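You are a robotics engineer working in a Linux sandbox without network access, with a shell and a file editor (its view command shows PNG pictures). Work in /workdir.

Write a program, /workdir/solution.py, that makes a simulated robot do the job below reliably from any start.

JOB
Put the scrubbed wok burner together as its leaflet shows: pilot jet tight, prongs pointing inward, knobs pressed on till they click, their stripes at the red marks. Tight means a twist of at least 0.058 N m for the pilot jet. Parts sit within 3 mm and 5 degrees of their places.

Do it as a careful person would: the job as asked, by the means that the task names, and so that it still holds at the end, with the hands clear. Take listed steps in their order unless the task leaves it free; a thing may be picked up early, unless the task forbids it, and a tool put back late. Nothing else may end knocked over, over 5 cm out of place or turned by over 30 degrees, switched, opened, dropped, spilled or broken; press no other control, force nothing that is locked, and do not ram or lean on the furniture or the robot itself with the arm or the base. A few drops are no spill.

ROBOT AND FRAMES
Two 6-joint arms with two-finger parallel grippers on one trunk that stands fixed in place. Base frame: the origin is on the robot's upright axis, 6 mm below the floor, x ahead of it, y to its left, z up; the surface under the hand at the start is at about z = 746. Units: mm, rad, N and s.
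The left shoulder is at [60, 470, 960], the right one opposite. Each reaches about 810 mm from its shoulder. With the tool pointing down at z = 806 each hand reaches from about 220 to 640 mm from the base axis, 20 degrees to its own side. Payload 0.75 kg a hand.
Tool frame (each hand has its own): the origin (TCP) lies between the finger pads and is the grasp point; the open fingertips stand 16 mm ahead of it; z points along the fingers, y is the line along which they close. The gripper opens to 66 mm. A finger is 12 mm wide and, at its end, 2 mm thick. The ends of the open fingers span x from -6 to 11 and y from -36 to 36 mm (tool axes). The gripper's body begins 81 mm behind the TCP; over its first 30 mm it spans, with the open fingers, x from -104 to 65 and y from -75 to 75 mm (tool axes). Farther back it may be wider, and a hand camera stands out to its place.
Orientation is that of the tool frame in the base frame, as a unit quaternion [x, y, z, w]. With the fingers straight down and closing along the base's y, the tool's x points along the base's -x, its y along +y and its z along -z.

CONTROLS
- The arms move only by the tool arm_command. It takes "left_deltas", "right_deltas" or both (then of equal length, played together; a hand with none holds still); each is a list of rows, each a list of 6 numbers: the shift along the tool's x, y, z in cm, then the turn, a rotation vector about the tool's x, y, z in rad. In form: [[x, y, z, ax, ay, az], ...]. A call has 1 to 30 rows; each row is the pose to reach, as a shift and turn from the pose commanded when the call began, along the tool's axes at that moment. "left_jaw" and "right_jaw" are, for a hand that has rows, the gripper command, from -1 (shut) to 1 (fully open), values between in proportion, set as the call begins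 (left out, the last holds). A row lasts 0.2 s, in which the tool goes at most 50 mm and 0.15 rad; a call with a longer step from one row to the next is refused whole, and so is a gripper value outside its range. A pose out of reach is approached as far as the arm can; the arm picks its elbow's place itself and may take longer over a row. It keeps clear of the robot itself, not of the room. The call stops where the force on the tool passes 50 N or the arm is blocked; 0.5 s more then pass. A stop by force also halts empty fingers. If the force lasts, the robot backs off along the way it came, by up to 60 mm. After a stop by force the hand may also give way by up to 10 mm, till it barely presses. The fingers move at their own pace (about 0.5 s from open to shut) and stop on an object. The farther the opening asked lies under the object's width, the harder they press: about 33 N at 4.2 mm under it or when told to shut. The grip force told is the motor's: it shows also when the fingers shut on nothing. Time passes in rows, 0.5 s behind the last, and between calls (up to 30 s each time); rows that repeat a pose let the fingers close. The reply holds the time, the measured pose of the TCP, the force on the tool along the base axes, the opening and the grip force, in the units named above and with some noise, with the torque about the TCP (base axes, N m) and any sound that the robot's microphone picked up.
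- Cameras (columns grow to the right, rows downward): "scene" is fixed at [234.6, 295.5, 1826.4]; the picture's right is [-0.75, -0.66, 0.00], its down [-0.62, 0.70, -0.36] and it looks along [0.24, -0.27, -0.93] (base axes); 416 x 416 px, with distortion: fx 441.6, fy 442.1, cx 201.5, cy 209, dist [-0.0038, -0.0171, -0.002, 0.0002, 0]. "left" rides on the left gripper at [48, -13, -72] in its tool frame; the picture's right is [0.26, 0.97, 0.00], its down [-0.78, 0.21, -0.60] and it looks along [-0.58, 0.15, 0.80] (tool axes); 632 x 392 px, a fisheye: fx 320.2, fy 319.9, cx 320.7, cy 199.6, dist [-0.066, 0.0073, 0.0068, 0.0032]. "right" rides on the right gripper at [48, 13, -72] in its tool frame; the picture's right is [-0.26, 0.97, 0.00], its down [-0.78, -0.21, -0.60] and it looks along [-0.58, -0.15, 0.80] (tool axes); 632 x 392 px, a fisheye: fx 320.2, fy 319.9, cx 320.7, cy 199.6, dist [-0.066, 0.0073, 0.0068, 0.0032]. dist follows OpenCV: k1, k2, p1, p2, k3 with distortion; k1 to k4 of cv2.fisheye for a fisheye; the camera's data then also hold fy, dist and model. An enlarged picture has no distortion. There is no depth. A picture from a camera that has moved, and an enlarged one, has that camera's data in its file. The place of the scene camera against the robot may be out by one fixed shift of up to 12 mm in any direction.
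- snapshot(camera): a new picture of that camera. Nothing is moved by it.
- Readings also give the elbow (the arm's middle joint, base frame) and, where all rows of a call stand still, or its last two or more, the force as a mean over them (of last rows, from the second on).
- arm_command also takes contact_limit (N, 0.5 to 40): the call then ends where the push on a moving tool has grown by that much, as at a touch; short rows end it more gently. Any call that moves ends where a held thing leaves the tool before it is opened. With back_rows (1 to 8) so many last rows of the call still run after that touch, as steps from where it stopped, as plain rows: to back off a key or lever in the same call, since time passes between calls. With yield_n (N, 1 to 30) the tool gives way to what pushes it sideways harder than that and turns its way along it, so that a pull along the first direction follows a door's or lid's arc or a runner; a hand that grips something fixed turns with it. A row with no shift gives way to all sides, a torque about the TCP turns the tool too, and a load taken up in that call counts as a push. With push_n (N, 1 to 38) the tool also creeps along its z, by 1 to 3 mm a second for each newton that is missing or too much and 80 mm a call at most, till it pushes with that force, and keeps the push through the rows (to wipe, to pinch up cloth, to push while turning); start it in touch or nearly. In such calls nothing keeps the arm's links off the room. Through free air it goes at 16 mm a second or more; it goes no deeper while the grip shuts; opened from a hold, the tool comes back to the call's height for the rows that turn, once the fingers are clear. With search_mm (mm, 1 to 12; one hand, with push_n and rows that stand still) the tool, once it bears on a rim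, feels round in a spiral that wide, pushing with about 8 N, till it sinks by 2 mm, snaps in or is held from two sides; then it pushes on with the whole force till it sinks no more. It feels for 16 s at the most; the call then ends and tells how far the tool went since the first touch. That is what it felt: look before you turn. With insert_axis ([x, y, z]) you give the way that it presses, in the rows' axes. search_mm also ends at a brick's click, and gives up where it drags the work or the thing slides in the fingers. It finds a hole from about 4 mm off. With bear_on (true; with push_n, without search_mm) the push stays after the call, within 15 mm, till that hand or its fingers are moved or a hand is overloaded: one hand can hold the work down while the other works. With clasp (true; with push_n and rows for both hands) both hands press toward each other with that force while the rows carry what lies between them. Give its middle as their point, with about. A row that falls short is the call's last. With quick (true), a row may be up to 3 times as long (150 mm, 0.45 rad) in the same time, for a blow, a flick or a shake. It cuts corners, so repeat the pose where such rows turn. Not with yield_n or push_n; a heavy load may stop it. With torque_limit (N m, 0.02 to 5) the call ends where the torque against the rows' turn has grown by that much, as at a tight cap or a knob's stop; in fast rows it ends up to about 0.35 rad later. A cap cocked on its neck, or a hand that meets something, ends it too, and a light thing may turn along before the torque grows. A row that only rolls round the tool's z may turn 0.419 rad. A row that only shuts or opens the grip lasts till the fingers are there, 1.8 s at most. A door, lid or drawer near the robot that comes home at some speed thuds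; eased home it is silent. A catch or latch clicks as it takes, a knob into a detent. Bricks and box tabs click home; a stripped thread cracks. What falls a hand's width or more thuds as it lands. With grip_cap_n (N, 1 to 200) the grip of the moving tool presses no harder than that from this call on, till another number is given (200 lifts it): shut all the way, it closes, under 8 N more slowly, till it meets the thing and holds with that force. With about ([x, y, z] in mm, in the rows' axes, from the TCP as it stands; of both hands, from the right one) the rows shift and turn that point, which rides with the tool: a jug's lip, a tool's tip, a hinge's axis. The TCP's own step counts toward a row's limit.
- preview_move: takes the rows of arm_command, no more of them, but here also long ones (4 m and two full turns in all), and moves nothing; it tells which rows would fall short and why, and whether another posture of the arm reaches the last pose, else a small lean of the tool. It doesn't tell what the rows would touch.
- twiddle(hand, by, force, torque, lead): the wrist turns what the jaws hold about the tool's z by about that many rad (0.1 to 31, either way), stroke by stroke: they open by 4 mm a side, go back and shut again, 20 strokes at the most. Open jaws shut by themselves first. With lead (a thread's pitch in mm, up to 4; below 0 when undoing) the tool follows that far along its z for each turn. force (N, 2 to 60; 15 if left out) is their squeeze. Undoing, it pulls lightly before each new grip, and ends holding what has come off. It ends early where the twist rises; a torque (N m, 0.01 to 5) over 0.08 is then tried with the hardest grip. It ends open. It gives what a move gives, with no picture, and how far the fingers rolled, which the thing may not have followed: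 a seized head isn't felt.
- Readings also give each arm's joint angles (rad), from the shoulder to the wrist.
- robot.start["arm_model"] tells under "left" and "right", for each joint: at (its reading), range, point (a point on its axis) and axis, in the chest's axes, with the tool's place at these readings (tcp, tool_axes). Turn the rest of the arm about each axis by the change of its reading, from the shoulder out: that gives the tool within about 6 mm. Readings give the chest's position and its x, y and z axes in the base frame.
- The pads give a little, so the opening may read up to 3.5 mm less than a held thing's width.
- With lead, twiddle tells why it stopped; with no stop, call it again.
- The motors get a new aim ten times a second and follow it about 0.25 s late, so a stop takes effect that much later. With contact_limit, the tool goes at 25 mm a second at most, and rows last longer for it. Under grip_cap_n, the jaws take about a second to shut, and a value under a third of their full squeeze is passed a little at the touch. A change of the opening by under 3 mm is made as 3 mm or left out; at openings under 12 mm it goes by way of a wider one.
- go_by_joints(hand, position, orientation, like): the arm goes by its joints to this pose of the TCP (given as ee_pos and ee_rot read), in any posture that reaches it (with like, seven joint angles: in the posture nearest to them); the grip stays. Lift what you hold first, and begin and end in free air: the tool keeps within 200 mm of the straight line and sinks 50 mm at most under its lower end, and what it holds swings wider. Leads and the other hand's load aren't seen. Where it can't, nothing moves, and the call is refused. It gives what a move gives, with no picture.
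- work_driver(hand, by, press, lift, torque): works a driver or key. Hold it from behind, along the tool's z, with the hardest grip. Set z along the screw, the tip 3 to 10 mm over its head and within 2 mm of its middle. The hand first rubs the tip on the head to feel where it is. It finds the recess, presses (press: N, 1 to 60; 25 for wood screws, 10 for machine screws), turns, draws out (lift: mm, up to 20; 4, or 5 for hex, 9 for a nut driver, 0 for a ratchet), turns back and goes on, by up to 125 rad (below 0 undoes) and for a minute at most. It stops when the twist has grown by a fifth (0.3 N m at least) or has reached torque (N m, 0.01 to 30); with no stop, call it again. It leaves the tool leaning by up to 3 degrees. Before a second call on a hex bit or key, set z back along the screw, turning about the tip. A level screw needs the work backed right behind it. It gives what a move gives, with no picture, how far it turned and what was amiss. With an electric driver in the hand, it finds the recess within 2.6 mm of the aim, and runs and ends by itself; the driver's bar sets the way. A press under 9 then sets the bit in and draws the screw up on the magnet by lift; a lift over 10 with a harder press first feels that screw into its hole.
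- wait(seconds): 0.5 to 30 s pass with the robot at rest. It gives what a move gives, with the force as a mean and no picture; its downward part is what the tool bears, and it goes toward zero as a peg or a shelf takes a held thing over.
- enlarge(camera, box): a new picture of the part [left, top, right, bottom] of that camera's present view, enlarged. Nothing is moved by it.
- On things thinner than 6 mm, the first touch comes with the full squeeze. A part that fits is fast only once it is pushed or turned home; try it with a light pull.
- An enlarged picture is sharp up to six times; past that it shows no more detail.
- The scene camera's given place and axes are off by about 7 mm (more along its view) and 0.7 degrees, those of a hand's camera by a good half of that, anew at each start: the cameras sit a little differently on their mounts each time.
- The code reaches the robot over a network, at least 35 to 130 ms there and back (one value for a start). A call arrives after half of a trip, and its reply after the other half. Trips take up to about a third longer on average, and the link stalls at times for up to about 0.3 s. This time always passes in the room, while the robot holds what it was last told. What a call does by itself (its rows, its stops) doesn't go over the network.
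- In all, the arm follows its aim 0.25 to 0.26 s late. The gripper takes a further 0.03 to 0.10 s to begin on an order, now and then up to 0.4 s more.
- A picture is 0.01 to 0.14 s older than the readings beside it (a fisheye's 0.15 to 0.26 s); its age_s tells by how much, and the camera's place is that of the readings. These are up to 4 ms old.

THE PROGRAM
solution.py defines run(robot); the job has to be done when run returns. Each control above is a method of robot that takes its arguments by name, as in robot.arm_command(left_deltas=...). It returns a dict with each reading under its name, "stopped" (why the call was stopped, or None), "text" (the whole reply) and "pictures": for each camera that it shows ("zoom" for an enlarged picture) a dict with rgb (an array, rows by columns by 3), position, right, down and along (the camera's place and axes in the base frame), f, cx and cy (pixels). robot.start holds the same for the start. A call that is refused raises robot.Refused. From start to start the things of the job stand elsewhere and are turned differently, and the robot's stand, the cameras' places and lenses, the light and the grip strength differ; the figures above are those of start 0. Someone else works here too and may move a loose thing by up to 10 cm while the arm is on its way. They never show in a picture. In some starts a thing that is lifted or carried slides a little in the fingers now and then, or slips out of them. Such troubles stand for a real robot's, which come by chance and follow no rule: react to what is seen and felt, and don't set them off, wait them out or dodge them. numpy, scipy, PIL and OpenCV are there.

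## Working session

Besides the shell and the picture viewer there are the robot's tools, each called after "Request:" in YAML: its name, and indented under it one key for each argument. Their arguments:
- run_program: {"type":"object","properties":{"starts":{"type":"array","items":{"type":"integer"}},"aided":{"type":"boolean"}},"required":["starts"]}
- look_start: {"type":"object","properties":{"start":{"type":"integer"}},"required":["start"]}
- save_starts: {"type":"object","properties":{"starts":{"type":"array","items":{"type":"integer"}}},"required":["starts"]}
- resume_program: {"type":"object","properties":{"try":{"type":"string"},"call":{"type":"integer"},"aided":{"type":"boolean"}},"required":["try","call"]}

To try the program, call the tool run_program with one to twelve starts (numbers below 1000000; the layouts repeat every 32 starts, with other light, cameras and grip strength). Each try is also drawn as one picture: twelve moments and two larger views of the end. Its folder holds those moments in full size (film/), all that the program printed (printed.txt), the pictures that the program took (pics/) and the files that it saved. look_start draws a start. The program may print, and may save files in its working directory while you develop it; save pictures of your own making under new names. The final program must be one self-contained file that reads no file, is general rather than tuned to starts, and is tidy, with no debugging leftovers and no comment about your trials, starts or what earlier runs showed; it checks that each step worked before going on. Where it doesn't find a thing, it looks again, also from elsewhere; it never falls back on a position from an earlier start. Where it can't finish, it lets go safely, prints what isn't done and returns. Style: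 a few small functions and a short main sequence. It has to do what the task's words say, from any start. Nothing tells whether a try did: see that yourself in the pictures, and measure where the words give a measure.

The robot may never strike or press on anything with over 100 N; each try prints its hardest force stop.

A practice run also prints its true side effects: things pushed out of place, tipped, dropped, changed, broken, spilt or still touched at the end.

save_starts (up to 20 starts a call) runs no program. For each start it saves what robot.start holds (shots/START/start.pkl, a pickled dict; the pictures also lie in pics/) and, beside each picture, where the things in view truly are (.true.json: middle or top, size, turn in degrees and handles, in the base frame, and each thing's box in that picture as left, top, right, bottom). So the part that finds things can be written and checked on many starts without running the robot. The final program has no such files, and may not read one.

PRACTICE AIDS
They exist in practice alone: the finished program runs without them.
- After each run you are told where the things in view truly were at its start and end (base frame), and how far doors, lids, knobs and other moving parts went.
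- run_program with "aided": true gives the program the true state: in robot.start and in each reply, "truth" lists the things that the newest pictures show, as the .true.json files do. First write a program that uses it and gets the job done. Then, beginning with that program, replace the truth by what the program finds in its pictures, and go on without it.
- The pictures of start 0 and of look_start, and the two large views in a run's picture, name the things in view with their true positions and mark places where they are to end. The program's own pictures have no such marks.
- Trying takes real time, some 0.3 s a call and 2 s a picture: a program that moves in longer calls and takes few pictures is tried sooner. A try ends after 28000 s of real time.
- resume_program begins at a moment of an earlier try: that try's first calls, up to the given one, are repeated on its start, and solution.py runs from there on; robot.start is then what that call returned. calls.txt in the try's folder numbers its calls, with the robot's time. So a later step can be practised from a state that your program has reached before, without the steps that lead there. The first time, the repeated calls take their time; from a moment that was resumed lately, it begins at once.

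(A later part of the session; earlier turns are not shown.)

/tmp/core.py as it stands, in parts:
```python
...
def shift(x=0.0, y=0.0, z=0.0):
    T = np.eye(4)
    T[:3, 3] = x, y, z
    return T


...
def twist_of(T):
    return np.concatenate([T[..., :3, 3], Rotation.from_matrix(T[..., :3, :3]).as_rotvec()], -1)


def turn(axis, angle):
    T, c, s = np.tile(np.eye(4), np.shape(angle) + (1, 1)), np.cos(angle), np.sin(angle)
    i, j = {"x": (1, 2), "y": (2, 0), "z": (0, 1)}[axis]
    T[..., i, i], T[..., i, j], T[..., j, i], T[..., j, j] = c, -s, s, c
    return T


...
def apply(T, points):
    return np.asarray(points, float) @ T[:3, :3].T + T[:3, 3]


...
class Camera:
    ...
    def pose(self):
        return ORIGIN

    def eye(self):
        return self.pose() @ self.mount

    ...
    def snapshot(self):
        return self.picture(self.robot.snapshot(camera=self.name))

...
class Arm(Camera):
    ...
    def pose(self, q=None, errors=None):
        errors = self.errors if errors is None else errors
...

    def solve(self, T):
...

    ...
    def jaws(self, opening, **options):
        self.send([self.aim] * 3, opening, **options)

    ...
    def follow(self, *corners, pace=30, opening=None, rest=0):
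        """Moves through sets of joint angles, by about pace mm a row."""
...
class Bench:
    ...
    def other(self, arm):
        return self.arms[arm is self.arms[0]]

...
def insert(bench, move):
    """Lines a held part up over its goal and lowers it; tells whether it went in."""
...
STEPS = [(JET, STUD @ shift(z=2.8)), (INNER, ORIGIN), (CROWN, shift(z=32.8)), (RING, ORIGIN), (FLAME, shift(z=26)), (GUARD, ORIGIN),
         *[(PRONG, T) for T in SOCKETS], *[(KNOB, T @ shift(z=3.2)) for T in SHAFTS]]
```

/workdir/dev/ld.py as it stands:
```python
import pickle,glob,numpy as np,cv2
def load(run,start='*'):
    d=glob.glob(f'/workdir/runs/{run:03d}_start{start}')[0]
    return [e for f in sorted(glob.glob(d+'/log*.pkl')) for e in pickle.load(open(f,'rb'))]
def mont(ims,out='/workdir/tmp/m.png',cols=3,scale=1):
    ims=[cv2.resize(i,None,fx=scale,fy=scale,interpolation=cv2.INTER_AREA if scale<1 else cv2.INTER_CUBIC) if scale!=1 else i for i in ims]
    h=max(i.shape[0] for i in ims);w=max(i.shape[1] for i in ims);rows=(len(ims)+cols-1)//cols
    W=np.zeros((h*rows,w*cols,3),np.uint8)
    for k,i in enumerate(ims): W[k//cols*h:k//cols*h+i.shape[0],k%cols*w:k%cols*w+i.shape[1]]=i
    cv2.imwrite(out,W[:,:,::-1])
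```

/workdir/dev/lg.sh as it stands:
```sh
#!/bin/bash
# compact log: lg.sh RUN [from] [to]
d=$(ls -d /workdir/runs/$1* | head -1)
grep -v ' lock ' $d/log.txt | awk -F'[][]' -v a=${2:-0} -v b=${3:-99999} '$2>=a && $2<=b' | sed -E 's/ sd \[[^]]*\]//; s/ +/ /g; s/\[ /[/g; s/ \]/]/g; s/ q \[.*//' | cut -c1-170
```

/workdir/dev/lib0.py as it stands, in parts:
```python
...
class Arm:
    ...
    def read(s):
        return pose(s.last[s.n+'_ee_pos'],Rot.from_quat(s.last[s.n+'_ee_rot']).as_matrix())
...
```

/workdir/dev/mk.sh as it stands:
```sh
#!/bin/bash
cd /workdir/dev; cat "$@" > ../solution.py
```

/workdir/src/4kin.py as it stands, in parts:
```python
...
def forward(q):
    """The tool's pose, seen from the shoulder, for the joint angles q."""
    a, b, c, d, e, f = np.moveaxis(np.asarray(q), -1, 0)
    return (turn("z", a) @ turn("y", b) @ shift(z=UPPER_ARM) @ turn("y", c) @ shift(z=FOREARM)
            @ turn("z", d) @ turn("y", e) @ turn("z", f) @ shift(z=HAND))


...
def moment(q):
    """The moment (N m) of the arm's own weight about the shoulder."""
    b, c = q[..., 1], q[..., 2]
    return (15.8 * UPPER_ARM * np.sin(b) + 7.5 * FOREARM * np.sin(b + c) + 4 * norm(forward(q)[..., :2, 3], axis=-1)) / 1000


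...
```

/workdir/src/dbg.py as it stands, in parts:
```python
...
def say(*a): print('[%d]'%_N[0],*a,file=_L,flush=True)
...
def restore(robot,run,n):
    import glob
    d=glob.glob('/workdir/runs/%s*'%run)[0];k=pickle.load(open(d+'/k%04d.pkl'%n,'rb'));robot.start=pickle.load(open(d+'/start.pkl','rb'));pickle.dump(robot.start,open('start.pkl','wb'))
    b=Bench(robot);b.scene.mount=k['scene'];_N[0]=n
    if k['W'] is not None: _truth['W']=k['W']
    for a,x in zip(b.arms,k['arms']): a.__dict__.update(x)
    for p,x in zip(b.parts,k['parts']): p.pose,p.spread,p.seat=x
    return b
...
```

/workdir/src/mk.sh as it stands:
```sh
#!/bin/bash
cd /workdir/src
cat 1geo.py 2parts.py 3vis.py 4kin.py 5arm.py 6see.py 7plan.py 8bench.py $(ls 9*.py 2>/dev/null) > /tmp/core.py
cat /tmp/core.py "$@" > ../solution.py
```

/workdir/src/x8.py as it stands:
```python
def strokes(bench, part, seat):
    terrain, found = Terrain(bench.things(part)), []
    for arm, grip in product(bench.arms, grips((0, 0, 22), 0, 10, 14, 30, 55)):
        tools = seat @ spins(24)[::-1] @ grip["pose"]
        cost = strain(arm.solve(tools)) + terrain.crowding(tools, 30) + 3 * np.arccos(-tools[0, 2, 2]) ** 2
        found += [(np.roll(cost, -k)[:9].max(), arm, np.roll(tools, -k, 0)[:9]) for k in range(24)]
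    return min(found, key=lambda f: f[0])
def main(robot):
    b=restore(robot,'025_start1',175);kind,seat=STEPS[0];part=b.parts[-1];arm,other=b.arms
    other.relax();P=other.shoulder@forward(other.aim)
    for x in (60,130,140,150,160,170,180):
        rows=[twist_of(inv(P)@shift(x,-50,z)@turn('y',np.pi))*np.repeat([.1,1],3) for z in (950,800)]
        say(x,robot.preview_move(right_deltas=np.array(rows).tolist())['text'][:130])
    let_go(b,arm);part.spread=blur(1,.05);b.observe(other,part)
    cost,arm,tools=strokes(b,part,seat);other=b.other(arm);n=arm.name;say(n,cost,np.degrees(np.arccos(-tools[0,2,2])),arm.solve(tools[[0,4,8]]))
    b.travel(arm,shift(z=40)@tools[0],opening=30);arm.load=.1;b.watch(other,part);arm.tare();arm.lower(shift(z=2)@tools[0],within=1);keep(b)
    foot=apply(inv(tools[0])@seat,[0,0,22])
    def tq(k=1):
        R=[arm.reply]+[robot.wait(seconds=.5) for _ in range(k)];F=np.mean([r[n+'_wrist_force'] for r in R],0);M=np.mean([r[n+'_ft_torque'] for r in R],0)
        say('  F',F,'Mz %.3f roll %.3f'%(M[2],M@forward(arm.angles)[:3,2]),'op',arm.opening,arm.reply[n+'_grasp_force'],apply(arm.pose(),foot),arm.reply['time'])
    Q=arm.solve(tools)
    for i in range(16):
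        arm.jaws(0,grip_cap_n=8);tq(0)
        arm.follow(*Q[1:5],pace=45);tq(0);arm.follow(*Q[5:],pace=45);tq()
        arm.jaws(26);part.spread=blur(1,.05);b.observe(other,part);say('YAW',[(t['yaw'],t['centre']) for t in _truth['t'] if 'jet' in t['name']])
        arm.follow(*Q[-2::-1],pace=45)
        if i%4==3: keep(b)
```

```bash
cd /workdir/dev
python3 - <<'E'
s=open('/workdir/src/x8.py').read()
s=s[:s.index('def main')]+'''
def main(robot):
    b=restore(robot,'028_start1',255);kind,seat=STEPS[0];part=b.parts[-1];arm,other=b.arms
    P=other.shoulder@forward(other.aim)
    for x in (185,190,195,200,210,220):
        rows=[twist_of(inv(P)@shift(x,-150,z)@turn('y',np.pi))*np.repeat([.1,1],3) for z in (950,800)]
        say(x,robot.preview_move(right_deltas=np.array(rows).tolist())['text'][60:110])
    cost,arm,tools=strokes(b,part,seat);n=arm.name
    foot=apply(inv(tools[0])@seat,[0,0,22])
    def tq():
        r=arm.reply;M=np.array(r[n+'_ft_torque']);robot.snapshot(camera=other.name)
        say('  F',r[n+'_wrist_force'],'Mz %.3f roll %.3f'%(M[2],M@forward(arm.angles)[:3,2]),'op',arm.opening,r[n+'_grasp_force'],apply(arm.pose(),foot),'lag6 %.0f'%(1000*(arm.angles-arm.aim)[5]),[t['yaw'] for t in _truth['t'] if 'jet' in t['name']])
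    Q=arm.solve(tools)
    for cap in (8,8,12,16,22,200,200):
        arm.jaws(0,grip_cap_n=cap);tq()
        for k in (1,3,5,7): arm.follow(*Q[k:k+2],pace=45);tq()
        arm.jaws(26);tq()
        arm.follow(*Q[-2::-1],pace=45)
    say([t for t in _truth['t'] if 'jet' in t['name']])
'''
open('/workdir/src/x8.py','w').write(s)
E
cd ../src; ./mk.sh dbg.py x8.py
```

```text
(no output)
```

Request:
resume_program:
  try: "028_start1"
  call: 255
  aided: true

```text
start 1: the program ran to its end; ended at 614 s after 97 calls; force stops 0; side effects: none; picture: runs/029_start1/film.png
truly, at the start (base frame, mm): inner burner middle [506.0, -155.0, 777.0], turned -92.0 degrees; flame crown middle [651.0, -164.0, 769.0], turned 26.0 degrees; burner ring middle [656.0, -299.0, 774.0], turned 84.0 degrees; flame ring middle [512.0, -280.0, 765.0], turned -92.0 degrees; wind guard middle [586.0, 264.0, 780.0], turned 170.0 degrees; wok prong middle [448.0, 347.0, 798.0], turned -92.0 degrees; wok prong middle [446.0, 295.0, 798.0], turned -92.0 degrees; wok prong middle [445.0, 243.0, 798.0], turned -92.0 degrees; wok prong middle [443.0, 191.0, 798.0], turned -92.0 degrees; pilot jet middle [396.0, -173.0, 765.0], turned 48.0 degrees; gas knob middle [405.0, -238.0, 772.0], turned -106.0 degrees; gas knob middle [342.0, -279.0, 760.0], turned 120.0 degrees; wok burner body middle [548.0, 9.0, 789.0], turned -92.0 degrees; burner board middle [555.0, 9.0, 758.0], turned -92.0 degrees
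truly, at the end (base frame, mm): inner burner middle [506.0, -155.0, 777.0], turned -92.0 degrees; flame crown middle [652.0, -164.0, 769.0], turned 26.0 degrees; burner ring middle [657.0, -300.0, 774.0], turned 84.0 degrees; flame ring middle [512.0, -280.0, 765.0], turned -92.0 degrees; wind guard middle [586.0, 264.0, 780.0], turned 170.0 degrees; wok prong middle [448.0, 347.0, 798.0], turned -92.0 degrees; wok prong middle [446.0, 295.0, 798.0], turned -92.0 degrees; wok prong middle [445.0, 243.0, 798.0], turned -92.0 degrees; wok prong middle [443.0, 191.0, 798.0], turned -92.0 degrees; pilot jet middle [501.0, 10.0, 825.0], turned -152.0 degrees; gas knob middle [405.0, -238.0, 772.0], turned -106.0 degrees; gas knob middle [342.0, -279.0, 760.0], turned 120.0 degrees; wok burner body middle [548.0, 9.0, 789.0], turned -92.0 degrees; burner board middle [556.0, 8.0, 758.0], turned -92.0 degrees; wok burner leaflet middle [829.0, 1.0, 878.0], turned -92.0 degrees
real 477 s {'preview_move': 1, 'arm_command': 184, 'snapshot': 36}
```

```bash
cd /workdir; dev/lg.sh 029 | grep -v 'jaws n=1 26'; tail -1 runs/029*/log.txt
```

```text
[256] 185 t the robot's body; short by 51.0 mm and 0.0 rad; 
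[257] 190 t the robot's body; short by 28.0 mm and 0.0 rad; 
[258] 195 t the robot's body; short by 3.0 mm and 0.0 rad; n
[259] !! None ['every row is in reach']
[259] 200 
[260] !! None ['every row is in reach']
[260] 210 
[261] !! None ['every row is in reach']
[261] 220 
[262] jaws n=1 0 12.4 5.5
[263] F [-4.5, 6.0, 0.1] Mz -0.020 roll 0.028 op 12.4 5.5 [-66.5 -1.3 25.4] lag6 -3 [-44.0]
[265] F [-1.1, -1.4, -0.3] Mz -0.010 roll 0.040 op 12.7 6.7 [-65.4 -0.5 23.8] lag6 -10 [-76.0]
[267] F [1.5, -2.6, -2.0] Mz 0.000 roll 0.027 op 12.7 6.2 [-64.6 -0.1 23.9] lag6 -16 [-106.0]
[269] F [-6.2, 4.0, -0.7] Mz 0.080 roll -0.013 op 12.7 6.3 [-64. -0.1 24.6] lag6 -6 [-135.0]
[271] F [-6.0, 1.6, -2.1] Mz 0.150 roll -0.067 op 13.6 9.2 [-63.7 -0.8 24.9] lag6 -2 [-152.0]
[273] F [-6.3, 3.0, 0.7] Mz 0.060 roll -0.002 op 25.7 0.1 [-60.2 2.3 25.9] lag6 -0 [-152.0]
[275] jaws n=1 0 13.6 8.2
[276] F [-2.0, 3.5, 1.3] Mz 0.050 roll 0.019 op 13.6 8.2 [-65.8 -1.3 25.6] lag6 -2 [-152.0]
[278] F [5.4, -7.1, -3.1] Mz 0.010 roll 0.059 op 13.6 8.2 [-63.9 -0.8 24.1] lag6 -3 [-152.0]
[280] F [2.7, -2.3, -1.3] Mz -0.030 roll 0.060 op 13.6 7.9 [-65.3 0.4 23.9] lag6 -18 [-152.0]
[282] F [-5.5, 3.0, -0.8] Mz 0.010 roll 0.052 op 13.6 8.6 [-64.3 0.6 24.8] lag6 8 [-152.0]
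[284] F [-3.0, -0.4, -2.3] Mz 0.040 roll 0.015 op 13.6 8.3 [-64. -1.9 25.2] lag6 -6 [-152.0]
[286] F [-6.2, 4.8, 0.9] Mz 0.090 roll -0.028 op 25.7 0.1 [-60.1 3.7 25.4] lag6 5 [-152.0]
[288] jaws n=1 0 13.6 9.6
[289] F [-3.9, 5.3, 1.2] Mz 0.010 roll 0.033 op 13.6 9.6 [-66.6 -1.6 24.6] lag6 -4 [-152.0]
[291] F [1.2, -2.8, -2.1] Mz 0.040 roll 0.030 op 13.6 10.3 [-64.5 -0.5 23.4] lag6 -8 [-152.0]
[293] F [4.4, -4.3, -3.7] Mz 0.050 roll -0.003 op 13.3 13.4 [-64.7 0.2 23.9] lag6 -5 [-152.0]
[295] F [-3.6, 1.6, -1.7] Mz 0.020 roll 0.080 op 13.3 11.4 [-64. 0.3 25.4] lag6 2 [-152.0]
[297] F [-4.7, 1.4, -1.7] Mz 0.120 roll -0.048 op 13.3 11.7 [-63.8 -1.7 25.5] lag6 -14 [-152.0]
[299] F [-6.7, 3.8, -0.1] Mz 0.030 roll 0.023 op 26.4 0.1 [-59.6 3.6 26.1] lag6 -7 [-152.0]
[301] jaws n=1 0 13.3 14.2
[302] F [-2.7, 4.1, 0.7] Mz 0.030 roll 0.028 op 13.3 14.2 [-67.2 -1.8 23.8] lag6 -6 [-152.0]
[304] F [2.9, -4.0, -1.8] Mz 0.060 roll -0.001 op 13.6 14.9 [-64.8 -0.5 23.2] lag6 -10 [-152.0]
[306] F [2.9, -2.2, -2.4] Mz 0.090 roll -0.009 op 13.3 16.5 [-64.5 -0. 23.9] lag6 -7 [-152.0]
[308] F [-3.1, 2.6, -2.0] Mz 0.030 roll 0.047 op 13.3 15.7 [-64.4 0.8 24.8] lag6 10 [-152.0]
[310] F [-2.6, -1.3, -3.0] Mz 0.180 roll -0.098 op 13.3 18.1 [-63.8 -1.2 24.8] lag6 -7 [-152.0]
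[312] F [-2.6, 1.0, 1.0] Mz 0.060 roll -0.016 op 26.4 0.0 [-58.9 5.5 24.9] lag6 7 [-152.0]
[314] jaws n=1 0 13.0 19.6
[315] F [-1.3, 0.7, 2.2] Mz 0.120 roll 0.007 op 13.0 19.6 [-65.6 -1.3 28.] lag6 1 [-152.0]
[317] F [4.6, -4.8, -0.1] Mz 0.060 roll 0.042 op 13.3 20.1 [-62.5 -1. 27.4] lag6 -5 [-152.0]
[319] F [4.4, -4.4, -0.4] Mz 0.100 roll -0.042 op 13.0 19.7 [-63.7 -0.4 27.2] lag6 -22 [-152.0]
[321] F [-3.7, 2.7, 4.8] Mz 0.050 roll 0.028 op 13.3 19.3 [-63.8 -1.5 27.] lag6 10 [-152.0]
[323] F [-2.4, -0.8, 2.7] Mz 0.160 roll -0.002 op 13.3 20.2 [-64.2 -2.5 26.7] lag6 -5 [-152.0]
[325] F [-3.8, 3.0, 0.9] Mz 0.080 roll -0.049 op 26.4 0.0 [-64. 3.1 18.9] lag6 -2 [-152.0]
[327] jaws n=1 0 13.3 33.0
[328] F [-0.4, 2.1, 0.6] Mz 0.070 roll 0.023 op 13.3 33.0 [-66.7 -1.1 21.8] lag6 3 [-152.0]
[330] F [1.3, -3.1, -1.7] Mz 0.040 roll -0.001 op 13.6 33.2 [-65.6 -0.1 21.8] lag6 -7 [-152.0]
[332] F [-5.0, 2.7, 1.1] Mz 0.130 roll -0.076 op 13.0 32.6 [-65.8 1.4 23.1] lag6 -9 [-152.0]
[334] F [-8.5, 6.4, 0.1] Mz -0.020 roll 0.049 op 13.0 33.1 [-64.2 0. 23.3] lag6 6 [-152.0]
[336] F [-6.3, 2.4, -2.2] Mz 0.240 roll -0.132 op 12.7 32.5 [-64. -2. 23.8] lag6 -16 [-152.0]
[338] F [-4.9, 3.9, -0.1] Mz 0.010 roll 0.031 op 25.7 0.0 [-59.5 3.4 24.] lag6 1 [-152.0]
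[340] jaws n=1 0 13.0 33.3
[341] F [-4.9, 5.3, 5.6] Mz 0.140 roll -0.032 op 13.0 33.3 [-64.9 -0.9 27.6] lag6 -1 [-152.0]
[343] F [5.4, -6.4, -1.9] Mz 0.040 roll 0.052 op 13.0 33.4 [-62.2 -1. 27.5] lag6 -16 [-152.0]
[345] F [3.0, -3.7, -0.4] Mz 0.170 roll -0.041 op 12.7 33.0 [-64.2 -0.2 27.4] lag6 -22 [-152.0]
[347] F [-4.7, 2.4, 3.1] Mz 0.040 roll 0.029 op 13.0 33.0 [-64. -1.5 27.3] lag6 13 [-152.0]
[349] F [-3.7, -0.4, 3.9] Mz 0.300 roll -0.110 op 12.7 33.0 [-64. -3. 26.8] lag6 -17 [-152.0]
[351] F [-4.6, 3.6, 1.1] Mz 0.010 roll 0.039 op 25.7 0.1 [-63.5 2.1 20.6] lag6 5 [-152.0]
[352] [{'name': 'pilot jet', 'centre': [501.0, 10.0, 825.0], 'size': [15.0, 15.0, 40.0], 'yaw': -152.0, 'tilt': 0, 'foot_top_z': [805.0, 845.0]}]
[352] [{'name': 'pilot jet', 'centre': [501.0, 10.0, 825.0], 'size': [15.0, 15.0, 40.0], 'yaw': -152.0, 'tilt': 0, 'foot_top_z': [805.0, 845.0]}]
```

```bash
cd /workdir
cat > /tmp/g.py <<'E'
import sys;sys.path.insert(0,'/workdir/dev')
from util import *
for run in ('022_start1','022_start5','017_start1'):
  for arm in ('left','right'):
    S=[s for s in pickle.load(open(f'/workdir/runs/{run}/sends.pkl','rb')) if s['arm']==arm and s['g']<3 and 'lower' not in s['by'] and 'let_go' not in s['by']]
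    if run=='022_start1' and arm=='left': S+=[s for s in pickle.load(open(f'/workdir/runs/029_start1/sends.pkl','rb')) if s['arm']==arm and s['g']<3][:4]
    q=np.array([s['q'] for s in S]);L=np.array([s['q']-s['aim'] for s in S])*1000;W=np.array([s['way'] for s in S])
    def g(p):
        P=lambda q:(forward(q)@shift(*p))[...,2,3]
        return np.stack([-(P(q+1e-5*e)-P(q))/1e-5/100 for e in np.eye(6)],-1)
    G=g((0,0,-100));Gx=g((-100,0,-200))-g((0,0,-200));out=[]
    for j in (2,3,4,5):
        A=np.c_[G[:,j],Gx[:,j]*(j>2),-W[:,j]];c=np.linalg.lstsq(A,L[:,j],rcond=1e-6)[0];out.append('%s %.1f/%.1f'%(c.round(1),np.std(L[:,j]-A@c),np.std(L[:,j])))
    print(run,arm,len(S),*out,sep=' | ')
E
python3 /tmp/g.py
```

```text
022_start1 | left | 32 | [2.8 0.  7.8] 4.7/9.2 | [-1.6  4.   0.4] 5.7/6.0 | [-0.1  1.5  2.8] 3.9/4.9 | [ 0.  -1.5  0.3] 5.7/5.7
022_start1 | right | 28 | [3.4 0.  6.5] 4.5/8.1 | [ 2.4 -1.8  3.1] 5.7/6.5 | [ 0.4 -1.5  3.2] 4.0/5.3 | [0.  9.3 2.9] 6.5/7.1
022_start5 | left | 28 | [2.9 0.  6.4] 5.1/8.1 | [12.4  0.6  1.1] 4.3/5.4 | [2.2 0.1 3.8] 4.1/5.6 | [ 0.  -0.3  1.4] 5.1/5.3
022_start5 | right | 28 | [2.9 0.  6. ] 5.7/8.1 | [15.  -2.6  2.6] 4.8/6.2 | [3.7 0.  2.6] 4.3/5.4 | [0.  4.7 3.3] 6.4/7.0
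017_start1 | left | 18 | [2.1 0.  5.9] 5.5/8.1 | [5.4 1.9 1.5] 2.0/4.1 | [12.6  0.1 -0.3] 3.8/3.8 | [ 0.  10.9  3.1] 2.6/4.1
017_start1 | right | 44 | [2.8 0.  5.3] 5.1/6.9 | [5.3 3.2 3.6] 3.8/5.4 | [ 3.9 -1.6  3. ] 4.8/5.9 | [0.  0.8 2.9] 5.3/5.8
```

```bash
cd /workdir; cat > /tmp/g.py <<'E'
import sys;sys.path.insert(0,'/workdir/dev')
from util import *
for run in ('022_start1','022_start5','020_start1','024_start1'):
  for arm in ('left','right'):
   for ld in (0,1):
    S=[s for s in pickle.load(open(f'/workdir/runs/{run}/sends.pkl','rb')) if s['arm']==arm and (s['g']>3)==ld and ('travel' in s['by'] or 'calibrate' in s['by'] or 'tare' in s['by'])]
    if len(S)<4: continue
    q=np.array([s['q'] for s in S]);L=np.array([s['q']-s['aim'] for s in S])*1000;W=np.array([s['way'] for s in S])
    r=L[:,1]+(W[:,1]-1)*1.75*moment(q)
    print(run,arm,ld,len(S),'down %.1f %.1f'%(r[W[:,1]>0].mean(),r[W[:,1]>0].std()),'up %.1f %.1f'%(r[W[:,1]<0].mean(),r[W[:,1]<0].std()) if (W[:,1]<0).any() else '','| means',(L+W*[2.2,0,7,3.2,3.5,1.7]).mean(0).round(1)[[0,2,3,4,5]])
E
python3 /tmp/g.py
```

```text
022_start1 left 0 27 down 6.1 2.7 up 6.9 2.4 | means [ 0.1  8.2 -0.4  1.1  1.2]
022_start1 right 0 27 down 5.5 2.6 up 7.8 1.6 | means [-1.  10.9 -0.4 -1.3 -1.1]
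022_start5 left 0 27 down 5.4 3.3 up 6.3 3.4 | means [-1.2  9.2  0.7  0.8 -0.3]
022_start5 right 0 27 down 6.2 3.6 up 10.0 2.7 | means [ 1.   9.5  0.1  0.6 -1. ]
020_start1 left 0 15 down 6.2 3.4 up 10.1 0.9 | means [ 0.8  6.7 -0.5  2.6  0.2]
020_start1 left 1 14 down 15.7 4.1 up 11.3 6.4 | means [ 1.   6.7  0.9  4.8 -0.8]
020_start1 right 0 16 down 4.4 3.6 up 10.2 2.4 | means [-0.5  7.7 -0.1 -0.3 -0.3]
020_start1 right 1 6 down 14.8 1.7  | means [ 0.4 20.8  1.5  0.8 -8.2]
024_start1 left 0 6 down 4.8 2.8 up 9.3 0.0 | means [ 0.8  8.9 -2.2 -0.7 -1. ]
024_start1 left 1 18 down 12.6 4.7 up 13.7 2.9 | means [-0.6 11.2  0.8  1.5 -0.5]
```

```bash
cd /workdir && ls . src dev /tmp/*.py && cat mk.sh && wc -l src/* && cat src/1geo.py src/2parts.py
```

```text
/tmp/a.py
/tmp/c1.py
/tmp/core.py
/tmp/e.py
/tmp/g.py
/tmp/p1.py
/tmp/p2.py
/tmp/p3.py
/tmp/r1.py
/tmp/r2.py
/tmp/v.py

.:
dev
pics
runs
shots
solution.py
src
start0
tmp

dev:
P.json
ba.py
cal12.pkl
core_old.py
e1.py
e2.py
e3.py
e4.py
e5.py
e6.py
e7.py
ed.py
geo.py
hv12.pkl
hv6.pkl
jr.py
ld.py
lg.sh
lib0.py
mk.sh
models.py
rect.py
rect2.py
s1.py
sn.py
t1.py
t2.py
t3.py
t4.py
t5.py
t6.py
t7.py
t8.py
t9.py
tq.py
util.py
v1.py
v2.py
v3.py
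v4.py
v5.py
v6.py
vis.py

src:
1geo.py
2parts.py
3vis.py
4kin.py
5arm.py
6see.py
7plan.py
8bench.py
9act.py
dbg.py
mk.sh
x1.py
x2.py
x3.py
x4.py
x5.py
x6.py
x7.py
x8.py
x9.pycat: mk.sh: No such file or directory
```

```bash
cd /workdir && cat src/4kin.py src/5arm.py
```

```text
# ---------------------------------------------------------------- the arms' geometry

UPPER_ARM, FOREARM, HAND, CROOK = 305.85, 300., 199.75, .196
LOWEST, HIGHEST = np.array([-2, -.9, .26, -2.95, .2, -2.95]), np.array([2, 1.2 + CROOK, 2.3, 2.95, 2.12, 2.95])


def forward(q):
    """The tool's pose, seen from the shoulder, for the joint angles q."""
    a, b, c, d, e, f = np.moveaxis(np.asarray(q), -1, 0)
    return (turn("z", a) @ turn("y", b) @ shift(z=UPPER_ARM) @ turn("y", c) @ shift(z=FOREARM)
            @ turn("z", d) @ turn("y", e) @ turn("z", f) @ shift(z=HAND))


def backward(T):
    """The joint angles for tool poses seen from the shoulder; the elbow is straight where they are out of reach."""
    w = T[..., :3, 3] - HAND * T[..., :3, 2]
    waist = np.arctan2(w[..., 1], w[..., 0])
    elbow = np.arccos(np.clip(((w * w).sum(-1) - UPPER_ARM ** 2 - FOREARM ** 2) / (2 * UPPER_ARM * FOREARM), -1, 1))
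    shoulder = np.arctan2(norm(w[..., :2], axis=-1), w[..., 2]) - np.arctan2(FOREARM * np.sin(elbow), UPPER_ARM + FOREARM * np.cos(elbow))
    M = turn("y", -shoulder - elbow) @ turn("z", -waist) @ T
    return np.stack([waist, shoulder, elbow, np.arctan2(M[..., 1, 2], M[..., 0, 2]), np.arccos(np.clip(M[..., 2, 2], -1, 1)),
                     np.arctan2(M[..., 2, 1], -M[..., 2, 0])], -1)


def sweep(a, b):
    """The length (mm) of an even move between two postures, at its fastest; a radian of the tool's turn counts as 320."""
    T = forward(np.linspace(a, b, 9))
    steps = 8 * twist_of(inv(T[:-1]) @ T[1:]).reshape(8, 2, 3)
    return max((norm(steps, axis=2) * [1, 320]).max(), 200 * abs(b - a).max())


def overloaded(q, weight):
    """Whether a weight (N) is held so far out that the shoulder can still lower it, but no longer raise it."""
    return moment(q) + weight * norm(forward(q)[..., :2, 3], axis=-1) / 1000 > 10.8


def moment(q):
    """The moment (N m) of the arm's own weight about the shoulder."""
    b, c = q[..., 1], q[..., 2]
    return (15.8 * UPPER_ARM * np.sin(b) + 7.5 * FOREARM * np.sin(b + c) + 4 * norm(forward(q)[..., :2, 3], axis=-1)) / 1000


def strain(q):
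    """How awkward postures are: infinite past the joints' limits, and growing toward them."""
    slack = np.minimum(q - LOWEST, HIGHEST - q)
    cost = (np.maximum(1 - slack / [.1, .12, .4, .2, .2, .2], 0) ** 2) @ [1, 3, 6, 2, 2, 2] + 6 * np.maximum(.8 - q[..., 4], 0) ** 2
    return np.where(slack.min(-1) > 0, cost, np.inf)


# ---------------------------------------------------------------- cameras and arms

class Mishap(Exception):
    """A step did not go as planned."""


class Camera:
    def __init__(self, robot, name, hands):
        self.robot, self.name, self.hands = robot, name, hands
        self.lens = Picture(robot.start["pictures"][name])
        self.mount = self.lens.given

    def pose(self):
        return ORIGIN

    def eye(self):
        return self.pose() @ self.mount

    def picture(self, reply):
        return Picture(next(iter(reply["pictures"].values())), self.eye(), [m for hand in self.hands for m in hand.shapes()])

    def snapshot(self):
        return self.picture(self.robot.snapshot(camera=self.name))

    def zoom(self, point, radius):
        """An enlarged picture of a ball about a point."""
        self.lens.pose, size = self.eye(), self.lens.size
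        half = np.clip(self.lens.focus[0] * radius / norm(point - self.eye()[:3, 3]), size[0] / 12, size[1] / 2 - 1)
        centre = np.clip(self.lens.project(point), half, size - half)
        return self.picture(self.robot.enlarge(camera=self.name, box=[int(v) for v in (*(centre - half), *(centre + half))]))

    def look(self, point):
        return self.zoom(point, 105) if norm(point - self.eye()[:3, 3]) > 165 else self.snapshot()


class Arm(Camera):
    """An arm with its camera. Its joints stick, so each is aimed past its goal by the play that friction leaves it."""
    STIFFNESS = np.array([240, 240, 270, 60, 115, 40]) * 1000
    ERRORS = np.array([.03, .015, .015, .04, .03, .05, 25, 25, 15, .6, .6, 1, .007, .007, .005])
    PAD = np.array([3.6, 0, 12])

    def __init__(self, robot, name, hands):
        super().__init__(robot, name, hands)
        self.side = 1 if name == "left" else -1
        self.shoulder = self.base = shift(60, 470 * self.side, 960)
        self.errors, self.sightings = np.zeros(15), []
        self.note(robot.start)
        self.mount = self.bracket = inv(self.pose()) @ self.lens.given
        self.aim, self.way, self.load, self.idle = self.angles, np.zeros(6), 0, 0

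    def note(self, reply):
        self.reply, self.opening = reply, reply[self.name + "_opening"]
        reading = shift(*reply[self.name + "_ee_pos"])
        reading[:3, :3] = Rotation.from_quat(reply[self.name + "_ee_rot"]).as_matrix()
        self.angles = backward(inv(self.shoulder) @ reading)
        self.support = reply.get(self.name + "_mean force", reply[self.name + "_wrist_force"])[2]

    def pose(self, q=None, errors=None):
        errors = self.errors if errors is None else errors
        return shift(*errors[6:9]) @ self.base @ forward((self.angles if q is None else q) + errors[:6])

    def solve(self, T):
        return backward(inv(shift(*self.errors[6:9]) @ self.base) @ T) - self.errors[:6]

    def shapes(self):
        return [(shape, self.pose()) for shape in (fingertips(round(self.opening)), knuckles(round(self.opening)), PALM)]

    def bulk(self, q):
        """Points on the hand and around the forearm."""
        forearm = self.base @ turn("z", q[0]) @ turn("y", q[1]) @ shift(z=UPPER_ARM) @ turn("y", q[2])
        return np.r_[apply(self.pose(q), hand_cloud(40)[::7]), apply(forearm, lathe([(45, z) for z in range(0, 331, 55)], 6)).reshape(-1, 3)]

    def calibrate(self, angles, eye, pivot, spread):
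        """Refits the errors of the joints' zeros, the shoulder's place and the camera's mount, given where the camera was seen."""
        self.sightings.append((angles, shift(*-pivot), inv(eye) @ shift(*pivot), inv(np.linalg.cholesky(spread + blur(.4, .002)))))
        q, before, after, weights = map(np.array, zip(*self.sightings))

        def mount(errors):
            return about(self.PAD, motion(errors[9:])) @ self.bracket

        def misfit(errors):
            off = weights @ twist_of(before @ self.pose(q, errors) @ mount(errors) @ after)[..., None]
            return np.r_[off.ravel(), errors / self.ERRORS]
        self.errors = least_squares(misfit, self.errors, loss="soft_l1", x_scale=self.ERRORS).x
        self.mount = mount(self.errors)

    def jacobian(self, point):
        """How a point of the tool shifts, and the tool turns, with each joint."""
        now, moved = self.pose() @ shift(*point), self.pose(self.angles + 1e-5 * np.eye(6)) @ shift(*point)
        return np.c_[moved[:, :3, 3] - now[:3, 3], twist_of(moved @ inv(now))[:, 3:]].T / 1e-5

    def play(self, q):
        return (self.way - 1) * [2.2, 1.75 * moment(q), 7, 3.2, 3.5, 1.7] / 1000

    def send(self, aims, opening=None, **options):
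        """Plays one row for each set of joint aims."""
        if opening is not None:
            options[self.name + "_jaw"] = float(np.clip(opening / 33 - 1, -1, 1))
        for first in range(0, len(aims), 30):
            chunk = np.array(aims[first:first + 30])
            rows = twist_of(inv(forward(self.aim)) @ forward(chunk)) * np.repeat([.1, 1], 3)
            self.note(self.robot.arm_command(**{self.name + "_deltas": rows.tolist()}, **options))
            self.aim = chunk[-1]
            if stopped := self.reply["stopped"]:
                self.relax()
                raise Mishap(stopped)

    def relax(self):
        """Makes the arm aim at where it is."""
        self.aim = self.angles
        self.jump(self.angles - [0, .002 * moment(self.angles), .009, 0, 0, 0])

    def jaws(self, opening, **options):
        self.send([self.aim] * 3, opening, **options)

    def jump(self, q):
        """Goes to joint angles by the robot's own means, which also tells what it is then aiming at."""
        T = self.shoulder @ forward(q)
        like = np.insert((q + [0, -CROOK, CROOK, 0, 0, 0]) * np.where([1, 0, 0, 1, 0, 1], -self.side, 1), 2, 0)
        self.note(self.robot.go_by_joints(hand=self.name, position=T[:3, 3].tolist(), like=like.tolist(),
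                                          orientation=Rotation.from_matrix(T[:3, :3]).as_quat().tolist()))
        self.aim, self.way = q, np.zeros(6)

    def follow(self, *corners, pace=30, opening=None, rest=0):
        """Moves through sets of joint angles, by about pace mm a row."""
        last, aims, sag = self.angles, [self.aim], self.aim - self.angles - self.play(self.angles)
        for q in corners:
            self.way = np.where(abs(q - last) > 4e-4, np.sign(q - last), self.way)
            last, aim = q, q + sag + self.play(q)
            aims += list(np.linspace(aims[-1], aim, int(sweep(aims[-1], aim) / pace) + 2)[1:])
        self.send(aims[1:] + aims[-1:] * rest, opening)

    def reach(self, T, opening=None):
        """Moves to a pose nearby, or as close as the length of the arm and the strength of its shoulder allow."""
        q = self.solve(T)
        stretch = max(self.angles[1] - q[1], 0) if overloaded(self.angles, self.load) else 0
        q += min(stretch, (q[2] - .2) / 2) * np.array([0, 1, -2, 0, 1, 0])
        if abs(q - self.angles).max() > 1.5 or (q < LOWEST - .08).any() or (q > HIGHEST + [0, .02, 0, .08, .06, .08]).any():
            raise Mishap("out of reach")
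        self.follow(q, pace=20, opening=opening, rest=1)

    def lower(self, goal, point=PAD, within=.6, push=3.5):
        """Lowers a point of the tool onto its goal; tells whether it met something on the way.

        The waist and the wrist, which stick least, keep it within so many mm of the plumb line; with None it gives way sideways."""
        weights, reluctance = np.array([1, 1, 0, 25, 25, 25]), np.diag([150, 1e5, 1e5, 15, 15, 8])
        for _ in range(40):
            off = np.r_[apply(goal, point) - apply(self.pose(), point), twist_of(goal @ inv(self.pose()))[3:]]
            height, astray = -off[2], max(norm(off[:2]) - within, 0) if within else 0
            if height < .8 and not astray:
                break
            J = self.jacobian(point)
            A = J * weights[:, None] * bool(within)
            steer = np.linalg.solve(A.T @ A + reluctance ** 2, A.T @ (off * weights))
            step = min(height - 4 * astray, height / 3 + 1.5, 10 if within else 3) + J[2] @ steer
            self.follow(self.solve(shift(z=-max(step, 0)) @ self.pose()) + steer)
            if self.support > self.idle + push:
                return True
        return False

    def feel(self, floor, point, push):
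        """Lowers a point of the tool to a height while rocking at the waist; tells whether it got there.

        Where it lands on a rim the yielding arm rubs it outward, so that it scans a patch of some mm for the hole."""
        for _ in range(8):
            self.follow(*[self.solve(shift(z=-k) @ self.pose()) + [swing * .002, 0, 0, 0, 0, 0] for k, swing in enumerate((1, -1, 1, -1, 0), 1)])
            if apply(self.pose(), point)[2] < floor or self.support > self.idle + push:
                break
        return apply(self.pose(), point)[2] < floor

    def tare(self):
        """Sets the joints going downward and notes the force that the free hand then feels, and how it trails its aim."""
        self.follow(self.solve(shift(z=-1) @ self.pose()), rest=1)
        self.idle, self.trail = self.support, self.aim - self.angles

    def ease(self):
        """Stops pressing."""
        self.send([self.angles + self.trail + (self.aim - self.angles - self.trail) * k for k in (.66, .33, 0)])
```

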